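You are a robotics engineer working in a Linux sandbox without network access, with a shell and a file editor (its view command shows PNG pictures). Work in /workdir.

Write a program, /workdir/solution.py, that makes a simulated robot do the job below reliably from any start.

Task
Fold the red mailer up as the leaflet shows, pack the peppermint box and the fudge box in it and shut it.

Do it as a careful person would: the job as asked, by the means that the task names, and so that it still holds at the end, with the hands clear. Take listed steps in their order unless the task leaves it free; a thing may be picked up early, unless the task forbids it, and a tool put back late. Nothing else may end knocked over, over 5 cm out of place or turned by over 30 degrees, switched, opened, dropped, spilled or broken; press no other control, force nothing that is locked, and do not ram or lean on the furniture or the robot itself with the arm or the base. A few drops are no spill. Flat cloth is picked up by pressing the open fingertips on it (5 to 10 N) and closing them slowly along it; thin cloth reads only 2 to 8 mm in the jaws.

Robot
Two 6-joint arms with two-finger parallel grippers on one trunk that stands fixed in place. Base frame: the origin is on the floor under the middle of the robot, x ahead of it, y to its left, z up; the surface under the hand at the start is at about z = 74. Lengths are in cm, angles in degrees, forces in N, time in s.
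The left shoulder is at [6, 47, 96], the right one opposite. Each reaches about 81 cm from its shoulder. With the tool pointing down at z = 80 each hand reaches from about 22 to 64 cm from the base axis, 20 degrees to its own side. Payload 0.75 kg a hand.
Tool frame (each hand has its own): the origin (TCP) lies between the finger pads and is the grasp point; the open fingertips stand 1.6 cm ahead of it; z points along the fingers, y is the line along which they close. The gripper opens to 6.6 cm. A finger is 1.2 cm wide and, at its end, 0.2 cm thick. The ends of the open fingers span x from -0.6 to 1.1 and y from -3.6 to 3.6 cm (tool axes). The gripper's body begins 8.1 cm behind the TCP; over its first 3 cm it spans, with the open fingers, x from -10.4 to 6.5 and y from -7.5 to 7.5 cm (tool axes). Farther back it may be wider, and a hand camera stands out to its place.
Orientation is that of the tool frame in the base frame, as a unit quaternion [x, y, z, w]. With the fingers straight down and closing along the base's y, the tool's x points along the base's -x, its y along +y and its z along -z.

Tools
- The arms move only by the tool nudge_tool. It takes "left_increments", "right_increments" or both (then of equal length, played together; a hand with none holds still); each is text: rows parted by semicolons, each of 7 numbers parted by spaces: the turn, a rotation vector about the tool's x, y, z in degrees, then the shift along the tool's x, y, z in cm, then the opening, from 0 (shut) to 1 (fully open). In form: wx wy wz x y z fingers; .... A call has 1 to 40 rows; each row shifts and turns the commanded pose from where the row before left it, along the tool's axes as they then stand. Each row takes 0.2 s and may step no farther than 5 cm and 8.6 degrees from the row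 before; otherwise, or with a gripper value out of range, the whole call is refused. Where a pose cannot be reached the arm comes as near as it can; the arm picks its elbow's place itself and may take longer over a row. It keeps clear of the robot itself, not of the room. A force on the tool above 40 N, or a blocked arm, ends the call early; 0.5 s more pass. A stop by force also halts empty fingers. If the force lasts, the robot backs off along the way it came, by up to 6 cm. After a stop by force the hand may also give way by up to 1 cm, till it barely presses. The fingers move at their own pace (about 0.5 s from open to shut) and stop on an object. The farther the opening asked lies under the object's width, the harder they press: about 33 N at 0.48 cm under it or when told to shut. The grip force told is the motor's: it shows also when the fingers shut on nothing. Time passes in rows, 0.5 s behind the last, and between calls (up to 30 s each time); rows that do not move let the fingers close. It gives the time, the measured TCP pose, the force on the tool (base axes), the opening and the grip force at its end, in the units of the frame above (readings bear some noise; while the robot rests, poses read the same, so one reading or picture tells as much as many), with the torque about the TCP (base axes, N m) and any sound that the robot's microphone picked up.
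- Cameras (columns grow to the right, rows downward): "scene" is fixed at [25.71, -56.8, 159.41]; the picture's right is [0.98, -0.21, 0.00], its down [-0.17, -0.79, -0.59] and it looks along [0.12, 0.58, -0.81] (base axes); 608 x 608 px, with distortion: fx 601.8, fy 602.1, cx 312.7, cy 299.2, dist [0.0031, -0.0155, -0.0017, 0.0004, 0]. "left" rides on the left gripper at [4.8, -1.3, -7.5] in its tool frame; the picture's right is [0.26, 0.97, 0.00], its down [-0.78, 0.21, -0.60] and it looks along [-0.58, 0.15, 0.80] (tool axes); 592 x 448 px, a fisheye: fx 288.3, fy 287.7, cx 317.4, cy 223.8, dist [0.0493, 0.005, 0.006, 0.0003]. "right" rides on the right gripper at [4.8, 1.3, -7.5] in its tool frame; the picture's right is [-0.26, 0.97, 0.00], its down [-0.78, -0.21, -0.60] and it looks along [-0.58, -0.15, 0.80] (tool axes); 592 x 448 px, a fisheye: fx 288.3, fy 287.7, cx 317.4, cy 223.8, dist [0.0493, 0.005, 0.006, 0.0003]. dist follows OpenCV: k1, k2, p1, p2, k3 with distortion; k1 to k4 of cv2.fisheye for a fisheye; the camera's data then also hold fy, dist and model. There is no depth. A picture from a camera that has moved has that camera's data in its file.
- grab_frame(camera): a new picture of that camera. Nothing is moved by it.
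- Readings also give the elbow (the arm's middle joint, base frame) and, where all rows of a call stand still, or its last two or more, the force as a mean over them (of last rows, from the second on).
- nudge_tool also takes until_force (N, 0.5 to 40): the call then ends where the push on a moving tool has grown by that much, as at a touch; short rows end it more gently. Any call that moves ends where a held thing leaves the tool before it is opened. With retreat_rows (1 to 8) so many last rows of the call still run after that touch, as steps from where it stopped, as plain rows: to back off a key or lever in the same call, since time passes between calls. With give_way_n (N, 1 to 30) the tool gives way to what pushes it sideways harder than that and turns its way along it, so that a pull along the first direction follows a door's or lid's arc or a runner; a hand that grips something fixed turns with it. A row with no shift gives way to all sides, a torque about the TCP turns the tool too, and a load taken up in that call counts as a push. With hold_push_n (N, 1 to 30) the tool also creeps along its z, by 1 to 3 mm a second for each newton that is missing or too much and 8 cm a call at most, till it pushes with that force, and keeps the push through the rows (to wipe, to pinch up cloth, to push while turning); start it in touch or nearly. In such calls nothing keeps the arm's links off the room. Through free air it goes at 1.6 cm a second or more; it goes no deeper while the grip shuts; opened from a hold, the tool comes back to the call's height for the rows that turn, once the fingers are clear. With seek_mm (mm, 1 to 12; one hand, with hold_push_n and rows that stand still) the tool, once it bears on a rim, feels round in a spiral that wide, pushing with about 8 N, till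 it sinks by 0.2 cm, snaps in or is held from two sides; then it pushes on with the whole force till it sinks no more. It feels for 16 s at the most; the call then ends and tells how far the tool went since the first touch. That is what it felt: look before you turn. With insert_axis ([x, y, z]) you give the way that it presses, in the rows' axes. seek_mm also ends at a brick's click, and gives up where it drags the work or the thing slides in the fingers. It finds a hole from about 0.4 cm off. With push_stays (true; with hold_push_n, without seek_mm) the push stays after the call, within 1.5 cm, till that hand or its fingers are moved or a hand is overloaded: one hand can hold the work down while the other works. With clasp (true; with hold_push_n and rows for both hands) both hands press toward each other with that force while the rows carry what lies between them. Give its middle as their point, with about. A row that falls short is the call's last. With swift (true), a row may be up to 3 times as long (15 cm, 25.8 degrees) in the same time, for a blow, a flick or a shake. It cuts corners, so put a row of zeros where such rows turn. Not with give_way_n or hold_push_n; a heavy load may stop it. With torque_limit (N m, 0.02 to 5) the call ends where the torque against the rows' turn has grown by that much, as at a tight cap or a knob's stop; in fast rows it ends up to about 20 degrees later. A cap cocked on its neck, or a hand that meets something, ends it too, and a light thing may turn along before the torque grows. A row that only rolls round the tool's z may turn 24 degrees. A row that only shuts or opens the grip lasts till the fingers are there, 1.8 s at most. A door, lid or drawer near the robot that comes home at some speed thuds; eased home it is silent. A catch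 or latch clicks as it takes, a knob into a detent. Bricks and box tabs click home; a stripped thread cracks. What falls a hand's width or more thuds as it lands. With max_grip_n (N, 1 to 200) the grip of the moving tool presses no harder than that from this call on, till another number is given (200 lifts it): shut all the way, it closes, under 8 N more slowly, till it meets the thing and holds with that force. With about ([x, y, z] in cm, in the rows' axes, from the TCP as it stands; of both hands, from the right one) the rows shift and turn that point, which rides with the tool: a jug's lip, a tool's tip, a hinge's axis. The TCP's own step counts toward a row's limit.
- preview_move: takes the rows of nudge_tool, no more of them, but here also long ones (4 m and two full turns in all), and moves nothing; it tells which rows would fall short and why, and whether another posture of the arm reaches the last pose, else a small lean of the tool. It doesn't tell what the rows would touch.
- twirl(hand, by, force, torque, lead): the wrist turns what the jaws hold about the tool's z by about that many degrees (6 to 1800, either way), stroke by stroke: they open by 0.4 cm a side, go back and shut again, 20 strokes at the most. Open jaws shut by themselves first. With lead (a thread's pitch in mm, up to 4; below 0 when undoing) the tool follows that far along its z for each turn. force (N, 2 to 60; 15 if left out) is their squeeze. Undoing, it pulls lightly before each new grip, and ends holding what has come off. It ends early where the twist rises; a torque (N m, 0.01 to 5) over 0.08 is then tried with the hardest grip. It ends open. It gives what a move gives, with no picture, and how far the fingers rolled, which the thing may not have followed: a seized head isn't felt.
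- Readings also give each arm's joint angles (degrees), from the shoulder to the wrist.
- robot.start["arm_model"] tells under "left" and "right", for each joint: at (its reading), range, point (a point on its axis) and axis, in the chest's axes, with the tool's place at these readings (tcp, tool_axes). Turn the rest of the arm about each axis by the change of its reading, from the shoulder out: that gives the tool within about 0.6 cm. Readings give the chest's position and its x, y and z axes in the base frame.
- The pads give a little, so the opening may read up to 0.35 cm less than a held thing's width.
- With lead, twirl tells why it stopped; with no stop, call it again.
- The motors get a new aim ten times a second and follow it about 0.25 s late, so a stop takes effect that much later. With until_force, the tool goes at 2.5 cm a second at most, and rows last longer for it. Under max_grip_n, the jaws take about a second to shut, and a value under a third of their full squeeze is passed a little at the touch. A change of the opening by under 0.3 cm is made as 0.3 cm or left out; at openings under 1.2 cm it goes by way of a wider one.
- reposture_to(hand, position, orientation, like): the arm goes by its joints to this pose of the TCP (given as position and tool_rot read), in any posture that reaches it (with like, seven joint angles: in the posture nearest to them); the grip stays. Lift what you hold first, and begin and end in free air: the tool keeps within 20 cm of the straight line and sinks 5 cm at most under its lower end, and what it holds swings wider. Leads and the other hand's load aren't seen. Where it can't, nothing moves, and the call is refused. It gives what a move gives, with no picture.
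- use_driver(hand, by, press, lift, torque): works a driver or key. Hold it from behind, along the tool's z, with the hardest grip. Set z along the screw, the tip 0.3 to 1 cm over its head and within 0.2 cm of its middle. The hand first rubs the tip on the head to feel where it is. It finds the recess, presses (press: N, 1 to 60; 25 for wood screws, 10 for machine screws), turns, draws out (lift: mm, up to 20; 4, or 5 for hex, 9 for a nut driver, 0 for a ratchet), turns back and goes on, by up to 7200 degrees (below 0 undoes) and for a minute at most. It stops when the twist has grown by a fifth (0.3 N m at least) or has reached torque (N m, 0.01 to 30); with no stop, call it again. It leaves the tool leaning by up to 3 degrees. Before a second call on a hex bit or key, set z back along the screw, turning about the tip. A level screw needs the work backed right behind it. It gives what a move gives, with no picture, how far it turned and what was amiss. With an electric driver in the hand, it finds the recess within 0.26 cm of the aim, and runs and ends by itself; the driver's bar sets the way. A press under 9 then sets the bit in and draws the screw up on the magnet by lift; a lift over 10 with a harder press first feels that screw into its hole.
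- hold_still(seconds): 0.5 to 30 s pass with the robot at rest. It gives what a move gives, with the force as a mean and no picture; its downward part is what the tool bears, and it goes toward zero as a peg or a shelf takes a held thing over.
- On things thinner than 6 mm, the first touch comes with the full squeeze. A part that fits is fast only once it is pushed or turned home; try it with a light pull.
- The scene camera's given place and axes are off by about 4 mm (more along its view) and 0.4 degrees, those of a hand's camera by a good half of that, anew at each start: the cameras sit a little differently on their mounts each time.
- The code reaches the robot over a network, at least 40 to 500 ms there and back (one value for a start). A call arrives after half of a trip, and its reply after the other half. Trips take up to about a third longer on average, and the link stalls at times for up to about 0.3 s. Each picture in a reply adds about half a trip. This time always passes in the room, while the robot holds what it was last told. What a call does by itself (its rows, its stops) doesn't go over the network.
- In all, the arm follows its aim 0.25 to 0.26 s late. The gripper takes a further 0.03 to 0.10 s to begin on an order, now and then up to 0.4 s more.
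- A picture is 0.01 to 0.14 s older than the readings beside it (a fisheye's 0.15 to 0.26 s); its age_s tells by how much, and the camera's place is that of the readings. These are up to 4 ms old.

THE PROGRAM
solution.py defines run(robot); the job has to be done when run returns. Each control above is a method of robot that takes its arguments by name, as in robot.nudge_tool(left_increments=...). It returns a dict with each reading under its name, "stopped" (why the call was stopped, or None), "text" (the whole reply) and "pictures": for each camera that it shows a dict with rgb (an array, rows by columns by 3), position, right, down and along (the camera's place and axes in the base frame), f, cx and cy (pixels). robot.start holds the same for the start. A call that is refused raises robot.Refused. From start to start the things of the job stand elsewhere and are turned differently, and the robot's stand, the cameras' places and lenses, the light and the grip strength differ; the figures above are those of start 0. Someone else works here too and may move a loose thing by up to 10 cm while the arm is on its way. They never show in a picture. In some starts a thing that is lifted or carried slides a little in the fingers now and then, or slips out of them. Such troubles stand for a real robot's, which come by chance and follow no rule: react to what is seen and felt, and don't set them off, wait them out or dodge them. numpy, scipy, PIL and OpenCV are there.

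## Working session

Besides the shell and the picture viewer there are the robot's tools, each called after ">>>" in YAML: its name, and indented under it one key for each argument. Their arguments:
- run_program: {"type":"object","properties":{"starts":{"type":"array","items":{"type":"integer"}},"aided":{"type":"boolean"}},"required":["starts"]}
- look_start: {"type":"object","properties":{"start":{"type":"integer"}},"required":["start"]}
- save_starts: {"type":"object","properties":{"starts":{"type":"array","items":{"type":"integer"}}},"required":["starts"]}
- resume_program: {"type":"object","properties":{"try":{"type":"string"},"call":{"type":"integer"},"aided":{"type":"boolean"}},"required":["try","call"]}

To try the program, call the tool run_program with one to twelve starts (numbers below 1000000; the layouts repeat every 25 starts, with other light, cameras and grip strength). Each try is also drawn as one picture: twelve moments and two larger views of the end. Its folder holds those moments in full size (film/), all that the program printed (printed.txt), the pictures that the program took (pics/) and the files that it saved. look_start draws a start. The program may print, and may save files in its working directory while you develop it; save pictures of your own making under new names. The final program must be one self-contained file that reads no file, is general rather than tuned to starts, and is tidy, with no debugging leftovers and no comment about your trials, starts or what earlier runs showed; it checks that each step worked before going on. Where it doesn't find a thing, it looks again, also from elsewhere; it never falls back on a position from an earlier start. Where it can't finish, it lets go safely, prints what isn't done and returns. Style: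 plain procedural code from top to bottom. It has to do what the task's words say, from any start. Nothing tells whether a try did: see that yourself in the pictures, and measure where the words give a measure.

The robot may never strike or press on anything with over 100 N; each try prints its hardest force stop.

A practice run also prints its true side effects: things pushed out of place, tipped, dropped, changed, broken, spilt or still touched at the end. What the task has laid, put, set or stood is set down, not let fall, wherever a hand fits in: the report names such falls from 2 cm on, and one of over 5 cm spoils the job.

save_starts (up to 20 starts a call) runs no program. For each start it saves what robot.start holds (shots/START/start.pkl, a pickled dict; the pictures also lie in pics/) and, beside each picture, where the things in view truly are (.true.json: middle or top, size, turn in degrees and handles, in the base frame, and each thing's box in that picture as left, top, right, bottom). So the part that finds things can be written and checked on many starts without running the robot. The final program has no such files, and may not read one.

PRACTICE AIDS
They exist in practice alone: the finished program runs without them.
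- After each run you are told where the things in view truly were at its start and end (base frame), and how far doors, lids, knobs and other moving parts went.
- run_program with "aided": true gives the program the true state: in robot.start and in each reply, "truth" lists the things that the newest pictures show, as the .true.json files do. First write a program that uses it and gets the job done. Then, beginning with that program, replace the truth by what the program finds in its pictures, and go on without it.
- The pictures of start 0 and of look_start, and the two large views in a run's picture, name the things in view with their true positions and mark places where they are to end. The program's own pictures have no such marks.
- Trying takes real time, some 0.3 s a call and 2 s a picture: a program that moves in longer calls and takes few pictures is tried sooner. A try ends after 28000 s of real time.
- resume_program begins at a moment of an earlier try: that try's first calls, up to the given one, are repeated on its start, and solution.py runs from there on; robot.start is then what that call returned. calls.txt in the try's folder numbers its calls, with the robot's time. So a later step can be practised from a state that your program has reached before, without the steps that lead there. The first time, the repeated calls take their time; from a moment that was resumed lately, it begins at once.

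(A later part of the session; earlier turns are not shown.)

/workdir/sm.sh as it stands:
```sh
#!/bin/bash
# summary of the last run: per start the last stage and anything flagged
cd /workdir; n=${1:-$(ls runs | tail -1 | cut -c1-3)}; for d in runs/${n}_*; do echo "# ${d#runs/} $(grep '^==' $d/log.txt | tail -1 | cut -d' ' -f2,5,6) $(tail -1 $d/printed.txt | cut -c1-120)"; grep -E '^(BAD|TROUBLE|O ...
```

```bash
cd /workdir && wc -l src/*.py && ./sm.sh 066 30 | grep -v ^posture | cut -c1-220 | head -150
```

```text
   99 src/a_kin.py
  198 src/b_move.py
  314 src/c_see.py
   79 src/d_survey.py
   98 src/dev.py
  129 src/e_hold.py
  241 src/e_sweets.py
  394 src/f_fold.py
  170 src/g_shut.py
   40 src/h_run.py
 1762 total
# 066_start10 shut 552, t=1145 
ODD 336 {'stopped in row 1 (left hand)': 'LEFT'}
# 066_start12 shut 574, t=1266 
# 066_start14 shut 614, t=1304 
ODD 258 {'stopped in row 1 (right hand)': 'LEFT'}
ODD 383 {'stopped in row 2 (left hand)': 'LEFT'}
ODD 385 {'stopped in row 1 (left hand)': 'LEFT'}
# 066_start15 shut 584, t=1194 
ODD 269 {'stopped in row 1 (right hand)': 'LEFT'}
# 066_start17 shut 543, t=1088 
ODD 243 {'stopped in row 1 (right hand)': 'LEFT'}
# 066_start18 shut 589, t=1152 
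ODD 379 {'stopped in row 1 (left hand)': 'LEFT'}
# 066_start2 shut 577, t=1183 
ODD 253 {'stopped in row 1 (right hand)': 'LEFT'}
ODD 346 {'stopped in row 2 (left hand)': 'LEFT'}
ODD 347 {'stopped in row 1 (left hand)': 'LEFT'}
ODD 348 {'stopped in row 2 (left hand)': 'LEFT'}
ODD 431 {'stopped in row 8 (right hand)': 'LEFT'}
RETRY pack
# 066_start5 shut 568, t=1290 
ODD 267 {'stopped in row 1 (right hand)': 'LEFT'}
# 066_start6 back 240, t=524 
# 066_start9 shut 625, t=1217 
RETRY grasp
RETRY back wall 10.890539211099764
ODD 311 {'stopped in row 1 (right hand)': 'LEFT'}
```

```bash
cd /workdir && cat src/f_fold.py
```

```text
# ---------------------------------------------------------------- the back ears
FLAT_PLACE = A([31.2, -4, -2 * RAD])


def lift_ear(hand):
    """Bends a flat back ear up: one fingertip, set on the table, closes onto the cut edge and carries it up."""
    outward, R = A([0., SIDE[hand], 0]), leaning(hand, 7)
    outside = stance((8.3, SIDE[hand] * 15.5, 0), R, 1, SIDE[hand])
    move(hand, shifted(outside, 8 * UP), shifted(outside, 1.5 * UP))
    settle(hand, tries=1)
    move(hand, shifted(outside, 0.6 * UP), step=0.3)
    move(hand, shifted(outside, -0.2 * UP), step=0.1)
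    set_grip(hand, 0, squeeze=15)
    state('closed', [hand])
    start, opening = where(hand)[0], max(width(hand) / (2 * JAW) - 0.2, 0.1)
    S['arm'][hand]['opening'] = opening
    ways = [np.cos(a) * outward + np.sin(a) * UP for a in np.linspace(4, 48, 12) * RAD]
    move(hand, *[(start + 5.38 * (way - outward), R, opening, -8 * way) for way in ways], step=0.16, squeeze=7)
    state('arc', [hand])
    set_grip(hand, 1)
    move(hand, shifted(aimed(hand), 2.7 * outward), step=1)


def lay_ear_over(hand):
    """Goes under a lifted back ear and lays it right over, so that it springs back to upright."""
    s, ear = SIDE[hand], hand + ' back ear'

    def at(angle, reach=3.9):
        point = on_panel(ear, (8.3, s * (EAR + reach), 0), **{ear: angle})
        return stance(point, leaning(hand, np.interp(angle, [50, 130], [45, 25])), 0.6, s)
    hold_down(other(hand), 8.3, -s * 3, 22)
    if S['fold'][ear] < 15:
        lift_ear(hand)
    move(hand, at(22, 8), at(7, 7))
    move(hand, at(9, 5), at(18, 4.2), *map(at, np.linspace(30, 174, 17)), step=0.6)
    state('pushed')
    wait(3)
    move(hand, *map(at, np.linspace(174, 75, 10)), step=0.8)
    move(hand, drawn_back(aimed(hand), 9))
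    lift_off(other(hand), by=12)


def fold_back_ear(hand):
    ear = hand + ' back ear'
    for attempt in range(5):
        drag_to(FLAT_PLACE, 2.5)
        if not tried(lay_ear_over, hand):
            withdraw(*HANDS)
        locate(HANDS, OVER_BLANK, (), angles_of(ear, 0, 10, 20, 35, 55, 100))
        if S['fold'][ear] == 100:
            return
        note('RETRY', ear, S['fold'][ear])
    raise Trouble('the %s does not fold' % ear)


def lay_out():
    """Slides the blank to where both hands can work on it."""
    locate(HANDS, OVER_BLANK)
    drag_to(FLAT_PLACE, 1)


# ---------------------------------------------------------------- the front wall
def ear_grip(hand, angle, lag):
    """The stance that pinches a folded back ear with the back wall at an angle; the hand leans by that less lag."""
    ear = hand + ' back ear'
    point = on_panel(ear, (8.7, SIDE[hand] * (EAR + 2.7), CARD / 2), back=angle, floor=0, **{ear: 90})
    return stance(point, ry((lag - angle) * RAD) @ leaning(hand, 0))


def swing_back_wall(hand, start, end, lag):
    move(hand, *[ear_grip(hand, angle, lag) for angle in np.linspace(start, end, 19)], step=0.5)


def front_grip(hand, tip, angle, height=3.75):
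    """The stance that pinches the front wall from its top edge, with the floor tipped up by some angle."""
    s = SIDE[hand]
    R = tool([np.cos(4 * RAD), -s * np.sin(4 * RAD), 0], [0, 0, s])
    return riding('front', stance((-FLOOR - height, s * 1.4, CARD / 2), R), floor=tip, front=angle)


def front_approach(hand, tip, short, opening):
    """The hand short of the tipped, unfolded front wall, steep enough to clear the robot's platform."""
    point = on_panel('front', (-9.4 - short, SIDE[hand] * 1.4, CARD / 2), floor=tip, front=0)
    return stance(point, front_grip(hand, 63, 0)[1], opening)


def tip_up(hand):
    """Creases the back wall by its ear, then lays it down again, which tips floor and front wall off the table."""
    helper, start = other(hand), S['fold']['back']
    hold_down(helper, -4.5, SIDE[helper] * 3, 30)
    move(hand, drawn_back(ear_grip(hand, start, 30), 7, 0.8))
    if not pinch(hand, ear_grip(hand, start, 30), 1):
        return False
    swing_back_wall(hand, start, 85, 30)
    state('raised')
    wait(15)
    swing_back_wall(hand, 85, 46, 30)
    lift_off(helper, by=12)
    move(helper, front_approach(helper, 42, 7, 1))
    swing_back_wall(hand, 46, -2, 30)
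    return pinches(hand, 1)


def take_front_wall(hand):
    for attempt in range(3):
        scan(look(hand), [{'floor': tip, 'back': tip} for tip in range(26, 58)])
        tip = S['fold']['floor']
        state('tipped %d' % tip)
        move(hand, front_approach(hand, tip, 4, 0.75), front_approach(hand, tip, 0, 0.75), step=1.2)
        set_grip(hand, 0)
        state('pinched')
        if pinches(hand, 1):
            return True
        note('RETRY front pinch')
        set_grip(hand, 0.75)
        move(hand, front_approach(hand, 42, 7, 1), step=1.2)
    return False


def overfold_front_wall(hand):
    """Bends the front wall far over, so that it stays nearly upright, and holds the mailer by it."""
    helper, s, tip = other(hand), SIDE[hand], S['fold']['floor']
    set_grip(helper, 0.8)
    move(helper, shifted(aimed(helper), 6 * UP), shifted(aimed(helper), [0, -s * 16, 9]))
    settle(helper)

    def carry(keys, height, press):
        steps = [key for a, b in zip(keys, keys[1:]) for key in np.linspace(a, b, 6)[1:]]
        move(hand, *[shifted(carried(front_grip(hand, *key[:2], height), key[2:]), 0, -press * UP) for key in steps],
             step=0.6)
        place_mailer(*keys[-1][2:])
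        state('carried')
        if not pinches(hand, 1):
            raise Trouble('the front wall slipped out of the fingers')
    near, there = (30.5, s * 5, s * 8 * RAD), (36, s * 2, s * 10 * RAD)
    carry([(tip - 4, 67 - tip, *mailer_place()), (25, 58, 32, *near[1:]), (8, 84, *near), (3, 90, *near)], 3.75, 0)
    set_down(hand, 5)
    height = where(hand)[0][2] - CARD / 2
    carry([(0, 93, *near), (0, 125, *near), (0, 148, *near)], height, 3)
    for _ in range(2):
        tried(set_down, hand, 7)
        wait(30)
        state('held')
    carry([(0, 148, *near), (2, 105, *near), (2, 100, *there), (0, 88, *there)], height, 0)
    S['fold'].update(floor=0, front=88, back=18)
    grip = shifted(aimed(hand), 0, -3 * UP)
    leaned = [pivoted(grip, drawn_back(grip, 0.8)[0], rx(-s * lean * RAD)) for lean in (0, 26, 23)]
    move(hand, *leaned, squeeze=8)
    move(hand, leaned[-1], squeeze=200)
    set_down(hand, 3)


def fold_front_wall():
    for attempt in range(3):
        if tried(tip_up, 'right') and tried(take_front_wall, 'left'):
            return overfold_front_wall('left')
        note('RETRY tip up')
        withdraw(*HANDS)
        S['fold']['floor'] = 0
        locate(HANDS, OVER_BLANK, (), angles_of('back', *range(0, 50, 4)))
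        drag_to(FLAT_PLACE, 2.5)
    raise Trouble('the front wall cannot be taken')


# ---------------------------------------------------------------- the front ears and the back wall
BACK_UPRIGHT = 88


def sweep_and_clamp(hand, path, point):
    """One finger of the open gripper sweeps a tab round; closing then clamps it against its wall, at a point."""
    move(hand, path[0], step=1.2)
    move(hand, *path[1:], step=0.6)
    state('swept')
    move(hand, stance(point, path[0][1]), step=0.4, squeeze=10)
    set_grip(hand, 0)
    state('clamped')
    return pinches(hand, 2)


def ear_sweep(hand):
    return [stance((u, SIDE[hand] * v, 3), leaning(hand, 30, 0, 90), 0.85, -SIDE[hand])
            for u, v in ((-8.6, 12.6), (-6.3, 12.6), (-3.6, 12.2), (-2, 10.2), (-1.9, 8), (-2.6, 6.5))]


def clamp_front_ear(hand):
    s = SIDE[hand]
    for attempt in range(3):
        move(hand, shifted(ear_sweep(hand)[0], [3, s * 4, 10], opening=1))
        check(hand, ('front', 'back'))
        move(hand, shifted(ear_sweep(hand)[0], [0, s * 2, 4]))
        if tried(sweep_and_clamp, hand, ear_sweep(hand), (-5.45, s * 6.5, 3)):
            S['fold'][hand + ' front ear'] = 172
            return
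        note('RETRY front ear')
        withdraw(hand)
    raise Trouble('the %s front ear does not fold' % hand)


def leave_front_ear(hand):
    move(hand, *ear_sweep(hand)[:2:-1], step=0.6)
    move(hand, shifted(aimed(hand), [0, SIDE[hand] * 5, 10], opening=1))
    S['fold'][hand + ' front ear'] = 100


def raise_back_wall(hand):
    """Pinches a back ear and turns the back wall upright by it."""
    for attempt in range(3):
        back = S['fold']['back']
        move(hand, drawn_back(ear_grip(hand, back, min(52, back + 15)), 8, 1))
        check(hand, ('back', hand + ' back ear'), angles_of('back', *range(8, 90, 6)))
        back = S['fold']['back']
        if tried(pinch, hand, ear_grip(hand, back, min(52, back + 26)), 1):
            if back < 26:
                move(hand, *[ear_grip(hand, angle, angle + 26) for angle in np.linspace(back, 26, 4)], step=0.2,
                     squeeze=8)
                set_grip(hand, 0)
                state('lifted')
            swing_back_wall(hand, max(back, 26), BACK_UPRIGHT, 52)
            move(hand, shifted(aimed(hand), -0.2 * UP), step=0.1)
            S['fold'].update({'back': BACK_UPRIGHT, hand + ' back ear': 90})
            state('back upright')
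            return
        note('RETRY back ear')
        back_off(hand, 8)
    raise Trouble('the %s back ear cannot be taken' % hand)


def stand_back_wall(hand):
    """Folds the far front ear in, then holds the back wall just short of upright, clear of the side wall's top."""
    helper = other(hand)
    for attempt in range(3):
        clamp_front_ear(helper)
        back_off(hand, 7)
        raise_back_wall(hand)
        leave_front_ear(helper)
        check(helper, ('front', 'back', helper + ' front ear', helper + ' back ear'),
              angles_of('back', *range(46, 100, 6)))
        miss = BACK_UPRIGHT - S['fold']['back']
        if abs(miss) < 9 and pinches(hand, 1):
            if abs(miss) > 1.5:
                move(hand, pivoted(aimed(hand), A([FLOOR, 0, CARD / 2]), ry(-miss * RAD)), step=0.2)
            S['fold']['back'] = BACK_UPRIGHT
            return
        note('RETRY back wall', miss)
        S['fold']['back'] = 40
    raise Trouble('the back wall does not stand')


# ---------------------------------------------------------------- the side walls
# Angles of the outer wall, the top strip and the inner wall in the shapes that a side wall rests in.
FLAT, LIFTED, STANDING, HALF_ROLLED, CLOSED = (0, 0, 0), (22, 2, 1), (48, 5, 3), (52, 36, 72), (90, 88, 92)
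# Angles of the inner wall as it is rolled down, and how far from its crease the finger is then.
ROLL = (30, 5.1), (48, 5.4), (62, 5.5)


def side_creases(hand, shape):
    return {hand + ' ' + name: angle for name, angle in zip(('outer', 'top', 'inner'), shape)}


def on_side(hand, shape, u, reach):
    """A point on the outer face of an inner wall."""
    return on_panel(hand + ' inner', (u, SIDE[hand] * (16.8 + reach), 0), **side_creases(hand, shape))


def start_side(hand):
    """Goes under a side wall while the other hand tips the mailer, and bends it up until it stays standing."""
    s, helper = SIDE[hand], other(hand)

    def at(outer, bend, lean):
        R = ry(-np.interp(outer, [35, 88], [0, 22]) * RAD) @ leaning(hand, lean)
        return stance(on_side(hand, (outer, bend, bend), -2, 4.4), R, 0.6, s)
    under, grip = stance([-2, s * 22, 0.6], leaning(hand, 45), 0.6, s), aimed(helper)
    path = [at(*key) for key in ((8, 4, 45), (20, 5, 45), (35, 7, 45), (55, 8, 40), (75, 9, 30), (88, 14, 20))]
    move(hand, shifted(under, [0, s * 4, 7]), shifted(under, [0, s * 3.5, 0.5]))
    move(helper, shifted(pivoted(grip, A([0, -s * SIDE_WALL, 0]), rx(s * 5 * RAD)), 0.2 * UP), step=0.3)
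    try:
        settle(hand, tries=1)
        move(hand, shifted(under, [0, s * 2, 0]), under, path[0], step=0.6)
        state('under')
    finally:
        move(helper, grip, step=0.3)
    move(hand, *path[1:], step=0.6)
    state('pushed')
    wait(3)
    move(hand, *path[:1:-1], step=1)
    move(hand, shifted(aimed(hand), [0, s * 4, 7]))


def rolling(hand, shape, reach=4.8, backed=False):
    """The stance with the inner finger on the inner wall, and the outer one wide open or backing the outer wall."""
    point = on_side(hand, shape, 0, reach)
    opening = (SIDE_WALL + 0.5 - abs(point[1])) / (2 * JAW) if backed else 1
    return stance(point, wall_grip(hand, 0, 0, 14)[1], opening, SIDE[hand])


def roll_side(hand):
    """Pushes a standing side wall upright and rolls its inner wall over the ears."""
    first = shifted(rolling(hand, (42, 3, 3)), [0, SIDE[hand] * 2.5, 0])
    move(hand, shifted(first, 7 * UP), first)
    settle(hand, tries=2)
    shapes = (60, 7, 7), (75, 9, 9), (88, 15, 12), (89, 45, 12), (88, 70, 12), (88, 95, 12)
    move(hand, *[rolling(hand, shape) for shape in shapes], step=0.6)
    move(hand, *[rolling(hand, (88, 95, inner), reach) for inner, reach in ROLL], step=0.6)
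    close_side(hand)


def roll_side_again(hand):
    """Pushes a half rolled side wall upright with the outer finger, so that the inner one comes onto it."""
    s = SIDE[hand]
    R = ry(-14 * RAD) @ leaning(hand, 24, 0, 204)
    move(hand, stance((0, s * 19, 12), R, 1, -s), stance((0, s * 18, 4.5), R, 1, -s))
    settle(hand, tries=1)
    move(hand, stance((0, s * 10.3, 5.2), R, 0.9, -s), step=0.5)
    state('upright')
    move(hand, *[rolling(hand, (88, 95, inner), reach, True) for inner, reach in ((12, 4.6), *ROLL)], step=0.25)
    close_side(hand)


def close_side(hand):
    """Draws the inner wall's foot across the floor, pinches the double wall and strokes its tabs into their slots."""
    s, R = SIDE[hand], wall_grip(hand, 0, 0, 14)[1]
    state('rolled')
    for v, opening in ((7.4, 0.6), (7.72, 0.4), (8.04, 0.3), (8.36, 0.2), (8.54, 0.2)):
        move(hand, stance((0, s * v, 1.2), R, min(opening, aimed(hand)[2]), s), step=0.25, squeeze=200)
    state('drawn')
    move(hand, stance((0, s * EAR, 1.2), R), step=0.25, squeeze=10)
    wait(1)
    state('pinched g%.0f' % S['reading'][hand + '_grip_force'])
    for force in (12, 17, 22, 24):
        if S['clicks'] or where(hand)[0][2] < 0.6:
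            break
        move(hand, pressing(hand, force), step=0.05, squeeze=10)
        wait(0.5)
        state('stroked %d' % S['clicks'])
    move(hand, pressing(hand, 0))
    v = where(hand)[0][1]
    set_grip(hand, 0.5)
    move(hand, stance((0.3, v, 9), R, 0.5), step=1)
    state('released')


def press_side(hand):
    """Presses on the top of a closed side wall, which takes its tabs home."""
    top = stance((-1, SIDE[hand] * 9.3, 6.7), ry(-22 * RAD) @ leaning(hand, 0, 0, 90))
    move(hand, shifted(top, 2.5 * UP))
    settle(hand, tries=2)
    move(hand, shifted(top, 0.8 * UP), step=0.6)
    move(hand, shifted(top, -0.1 * UP), step=0.15)
    for force in (10, 18):
        move(hand, pressing(hand, force), step=0.05)
        state('pressed %d' % S['clicks'])
    lift_off(hand)


def fold_side(hand):
    """Folds a side wall, step by step as it is seen to stand, until its tabs have clicked and are pressed home."""
    steps = {FLAT: start_side, LIFTED: start_side, STANDING: roll_side, HALF_ROLLED: roll_side_again,
             CLOSED: press_side}
    S['clicks'], presses, clicked = 0, 0, False
    for attempt in range(12):
        move(hand, shifted(aimed(hand), max(13 - aimed(hand)[0][2], 0) * UP, opening=1), viewing(hand, *OVER_CORNER))
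        check(hand, (), [side_creases(hand, shape) for shape in steps])
        shape = tuple(S['fold'][name] for name in side_creases(hand, FLAT))
        state('seen %s' % (shape,))
        if shape == CLOSED and (clicked and presses or presses == 3):
            S['fold'].update({hand + ' front ear': 90, hand + ' back ear': 90})
            return
        clicked = S['clicks'] > 0
        if not tried(steps[shape], hand):
            withdraw(hand)
        presses = presses + 1 if shape == CLOSED else 0
    raise Trouble('the %s side wall does not lock' % hand)


def hand_over(hand):
    """Takes the mailer by the finished side wall, turns it for the other hand, and has that fold its front ear."""
    helper = other(hand)
    take_wall(hand, 0, 3, 14)
    back_off(helper, 7)
    move(helper, shifted(aimed(helper), [0, SIDE[helper] * 6, 6]))
    if not carry_to(hand, A([38, SIDE[hand] * 2, SIDE[hand] * 9 * RAD])):
        raise Trouble('the mailer slipped out of the fingers')
    S['fold'][helper + ' back ear'] = 95
    clamp_front_ear(helper)
    wait(3)
    leave_front_ear(helper)


def set_out_for_packing(hand):
    carry_to(hand, PACKING_PLACE)
    back_off(hand, 9)
    stand_by(*HANDS)
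```

```bash
cd /workdir && cat mk.sh strip.py | head -70; cat src/dev.py; cat src/h_run.py
```

```text
#!/bin/bash
cd /workdir; cat src/[a-z]_*.py src/dev.py $1 > solution.py; python3 -c "import solution"
"""src/[a-z]_*.py -> final.py without debug lines"""
import glob,re,ast,sys
out=[]
for f in sorted(glob.glob('/workdir/src/[a-z]_*.py')):
    for l in open(f).read().split('\n')[:-1]:
        if re.match(r'\s*(state|note|belief|keep|note_call|note_heard)\(',l): continue
        out.append(l)
s='\n'.join(out).rstrip('\n')+'\n'
ast.parse(s)
for i,l in enumerate(s.split('\n')):
    if len(l)>120: print('long',i+1,l)
    if re.search(r'\b(state|note|belief|keep)\(',l): print('debug',i+1,l)
open('/workdir/final.py','w').write(s); print(len(out),'lines')
import os, pickle, glob, time
SH={'red mailer front wall':'F','red mailer back wall':'B','red mailer lid':'L','red mailer tuck flap':'T'}
for s_,a_ in(('left','l'),('right','r')):
    for n_,b_ in (('front ear','fe'),('back ear','be'),('outer wall','o'),('wall top','t'),('inner wall','i'),('lid wing','w')): SH[f'red mailer {s_} {n_}']=a_+b_
np.set_printoptions(precision=2,suppress=True,linewidth=200)
def note(*a):
    with open('log.txt','a') as f: print(*a,file=f)
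def note_heard(reply):
    if reply.get('heard'): note('HEARD',S['robot'].n,reply['heard'])
def state(tag,hands=HANDS,grab=True):
    s=''
    if grab: heed(S['robot'].grab_frame(camera='scene'))
    for t in sorted(S['reading'].get('truth',[]),key=lambda t:SH.get(t['name'],'')):
        if t['name']=='red mailer':
            p=S['axes'].T@(A(t['centre'])-S['origin']); s=f"M({p[0]:.1f},{p[1]:.1f},{p[2]:.1f},y{t['yaw']+90-mailer_place()[2]/RAD:.0f},t{t['tilt']:.0f}) "+s
        elif t['name'].endswith(' box') and S.get('boxes',1):
            p=S['axes'].T@(A(t['centre'])-S['origin'])
            if S.get('boxes',1)==1: s+=f"{t['name'][0]}({t['centre'][0]},{t['centre'][1]},{p[2]:.1f},y{t['yaw']:.0f},t{t['tilt']:.0f}) "
            else: s+=f"{t['name'][0]}({p[0]:.1f},{p[1]:.1f},{p[2]:.1f},y{t['yaw']-mailer_place()[2]/RAD:.0f},t{t['tilt']:.0f}) "
        elif t['name'] in SH and abs(t['now'])>0.9 and not (S.get('quiet') and SH[t['name']][-1] in 'eoti'): s+=f"{SH[t['name']]}={t['now']:.0f} "
    for h in hands:
        p=where(h)[0]; e=p-aimed(h)[0]; f=S['axes'].T@A(S['reading'][h+'_wrist_force'])
        s+=f"|{h[0]} {p[0]:.1f},{p[1]:.1f},{p[2]:.1f} e{e[0]:.1f},{e[1]:.1f},{e[2]:.1f} f{np.linalg.norm(f):.0f} "
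        if S['arm'][h]['opening']<0.05 and S['reading'][h+'_width']>0.05 or abs(S['arm'][h]['opening']*6.6-S['reading'][h+'_width'])>.2: s+=f"w{S['reading'][h+'_width']:.2f} "
    note(tag,s)
class Counter:
    def __init__(self,robot,n): self.r=robot; self.n=n; self.start=robot.start; self.Refused=robot.Refused
    def __getattr__(self,k):
        def f(**kw):
            self.n+=1; return getattr(self.r,k)(**kw)
        return f
NAMES='survey sweets layout ear1 ear2 front back side1 ear4 side2 setout pack1 pack2 flap wings shut'.split()
def run(robot):
    first=0
    if robot.start['clock']>0:
        t0=robot.start['clock']; me=os.getcwd().split('_')[-1]; best=None
        for f in sorted(glob.glob('/workdir/runs/*_%s/ck_*.pkl'%me))[::-1]:
            dt=abs(float(f.split('ck_')[1][:-4])-t0)
            if dt>4: continue
            c=pickle.load(open(f,'rb')); dp=sum(np.linalg.norm(A(c['S']['reading'][h+'_position'])-robot.start[h+'_position']) for h in HANDS)
            if dp<2 and (best is None or dp+0.2*dt<best[0]-1e-6): best=(dp+0.2*dt,f,c)
        if best is None: raise SystemExit('no checkpoint')
        d=best[2]; note('from',best[1][14:],'%.2f'%best[0]); d['S']['reading'].update({k:v for k,v in robot.start.items() if k!='pictures'})
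        S.update(d['S']); S['robot']=Counter(robot,d['n']); S['bad']=0; first=NAMES.index(d['name'])+1
    else: set_up(Counter(robot,0))
    for name,(_,step,*args) in list(zip(NAMES,STEPS))[first:]:
        S['boxes']={'sweets':1,'pack1':2,'pack2':2,'shut':2}.get(name,0); S['quiet']=NAMES.index(name)>10
        try: step(*args)
        except Trouble as e:
            note('TROUBLE',name,e); state('at trouble'); let_go(); return
        look('scene'); wait(0.5); S['reading'].pop('pictures',None)
        pickle.dump(dict(S={k:v for k,v in S.items() if k!='robot'},n=S['robot'].n,name=name),open('ck_%.1f.pkl'%S['reading']['clock'],'wb'))
        state('== %s done, call %d, t=%.0f'%(name,S['robot'].n,S['reading']['clock']),grab=False)
        bad=judge(name)
        if bad:
            note('BAD',name,bad); S['bad']=S.get('bad',0)+1
            if S['bad']>=3: return
        if name==STOP: return
    stand_by(*HANDS)
STOP=None
WANT={'ear1':dict(lbe=(84,110)),'ear2':dict(rbe=(84,110)),'front':dict(F=(82,96)),'back':dict(B=(85,90.5),rfe=(84,112)),
 'side1':dict(rt=(76,99),ri=(80,104)),'ear4':dict(lfe=(84,112),lbe=(84,112)),'side2':dict(lt=(76,99),li=(80,104)),
 'flap':dict(T=(58,80),F=(87,92)),'wings':dict(lw=(90,106),rw=(90,106)),'shut':dict(L=(86,94),T=(84,96))}
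def judge(name):
    T={SH.get(t['name'],t['name']):t.get('now',t) for t in S['reading'].get('truth',[])}; out=''
    for k,(a,b) in WANT.get(name,{}).items():
        if k in T and not a<=T[k]<=b: out+=f'{k}={T[k]:.0f} '
    if 'red mailer' in T and name not in('sweets','setout'):
        t=T['red mailer']; p=S['axes'].T@(A(t['centre'])-S['origin']); y=t['yaw']+90-mailer_place()[2]/RAD
        if np.hypot(*p[:2])>1.8 or abs(y)>6 or t['tilt']>6: out+='M(%.1f,%.1f,y%.0f,t%.0f) '%(*p[:2],y,t['tilt'])
    return out

MY={'front':'F','back':'B','lid':'L','flap':'T'}
for s_,a_ in(('left','l'),('right','r')):
    for n_,b_ in (('front ear','fe'),('back ear','be'),('outer','o'),('top','t'),('inner','i'),('wing','w')): MY[f'{s_} {n_}']=a_+b_
def belief(tag):
    tf=true_fold(); m=[t for t in S['reading'].get('truth',[]) if t['name']=='red mailer']
    e=''
    if m: p=S['axes'].T@(A(m[0]['centre'])-S['origin']); e='M(%.1f,%.1f,y%.0f)'%(*p[:2],m[0]['yaw']+90-mailer_place()[2]/RAD)
    note(tag,np.round(mailer_place()/[1,1,RAD],1),e,' '.join(f'{MY[k]}={v:.0f}/{tf.get(k,np.nan):.0f}' for k,v in S['fold'].items() if k in MY and (k in('front','back','lid','flap') and abs(v)>0.9 or abs(v-tf.get(k,v))>12)))
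def true_fold():
    inv={v:k for k,v in MY.items()}
    return {inv[SH[t['name']]]:t['now'] for t in S['reading'].get('truth',[]) if t['name'] in SH}
def overlay(view,name=None):
    im=np.ascontiguousarray(view['rgb'][...,::-1]); p,R=camera_at_mailer(view)
    for q in pixels(view,(rim_points(S['fold'])[0]-p)@R):
        if np.all(np.abs(q)<2000): cv2.circle(im,(int(round(q[0])),int(round(q[1]))),0,(0,255,255),-1)
    for q in (view['edges'][1] if 'edges' in view else []): cv2.circle(im,(int(round(q[0])),int(round(q[1]))),1,(255,80,0),-1)
    if name: cv2.imwrite(name,im)
    return im
def keep(tag,views):
    pickle.dump(dict(S={k:v for k,v in S.items() if k!='robot'},views=[{k:v for k,v in w.items() if k not in('red','light','votes')} for w in views]),open('v_%s_%.0f.pkl'%(tag.replace(' ','_'),S['reading']['clock']),'wb'))
STD=set(['heard','clock','stopped','text','pictures','truth','chest position','chest axes'])
def note_call(reply,rows):
    odd={k:v for k,v in reply.items() if k not in STD and not any(k.startswith(h+'_') or k.startswith(h+' joints allow') for h in HANDS)}
    with open('calls_log.txt','a') as f:
        print(S['robot'].n,'%.0f'%reply['clock'],{h[0]:len(r) for h,r in rows.items()},*[np.round((joints_for(h,*S['arm'][h]['sent'])-read_joints(h))/RAD,1) for h in HANDS],odd or '',file=f)
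    if odd: note('ODD',S['robot'].n,odd)
# ---------------------------------------------------------------- the job
STEPS = (('finding the mailer', survey),
         ('making room', clear_room),
         ('laying the blank out', lay_out),
         ('folding the left back ear', fold_back_ear, 'left'),
         ('folding the right back ear', fold_back_ear, 'right'),
         ('raising the front wall', fold_front_wall),
         ('raising the back wall', stand_back_wall, 'left'),
         ('locking the right side wall', fold_side, 'right'),
         ('folding the left front ear', hand_over, 'right'),
         ('locking the left side wall', fold_side, 'left'),
         ('setting the mailer out', set_out_for_packing, 'right'),
         ('packing the peppermint box', pack, 'peppermint box', CARD),
         ('packing the fudge box', pack, 'fudge box', CARD + SWEETS['peppermint box'][0][2]),
         ('folding the flap', fold_flap, 'left'),
         ('folding the wings', fold_wings, 'left'),
         ('shutting the lid', shut, 'left'))


def let_go():
    """Sets down a box that is still held, lets go of the mailer and takes the hands clear."""
    for hand in HANDS:
        for name in SWEETS:
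            if aimed(hand)[2] == 0 and holds(hand, name):
                tried(take_back, hand, name)
    withdraw(*HANDS)
    tried(stand_by, *HANDS)


def run(robot):
    set_up(robot)
    for number, (_, step, *args) in enumerate(STEPS):
        try:
            step(*args)
        except (Trouble, robot.Refused) as trouble:
            let_go()
            print('Stopped: %s. Not done: %s.' % (trouble, ', '.join(left[0] for left in STEPS[number:])))
            return
    tried(stand_by, *HANDS)
    print('The mailer is folded, packed and shut.')
```

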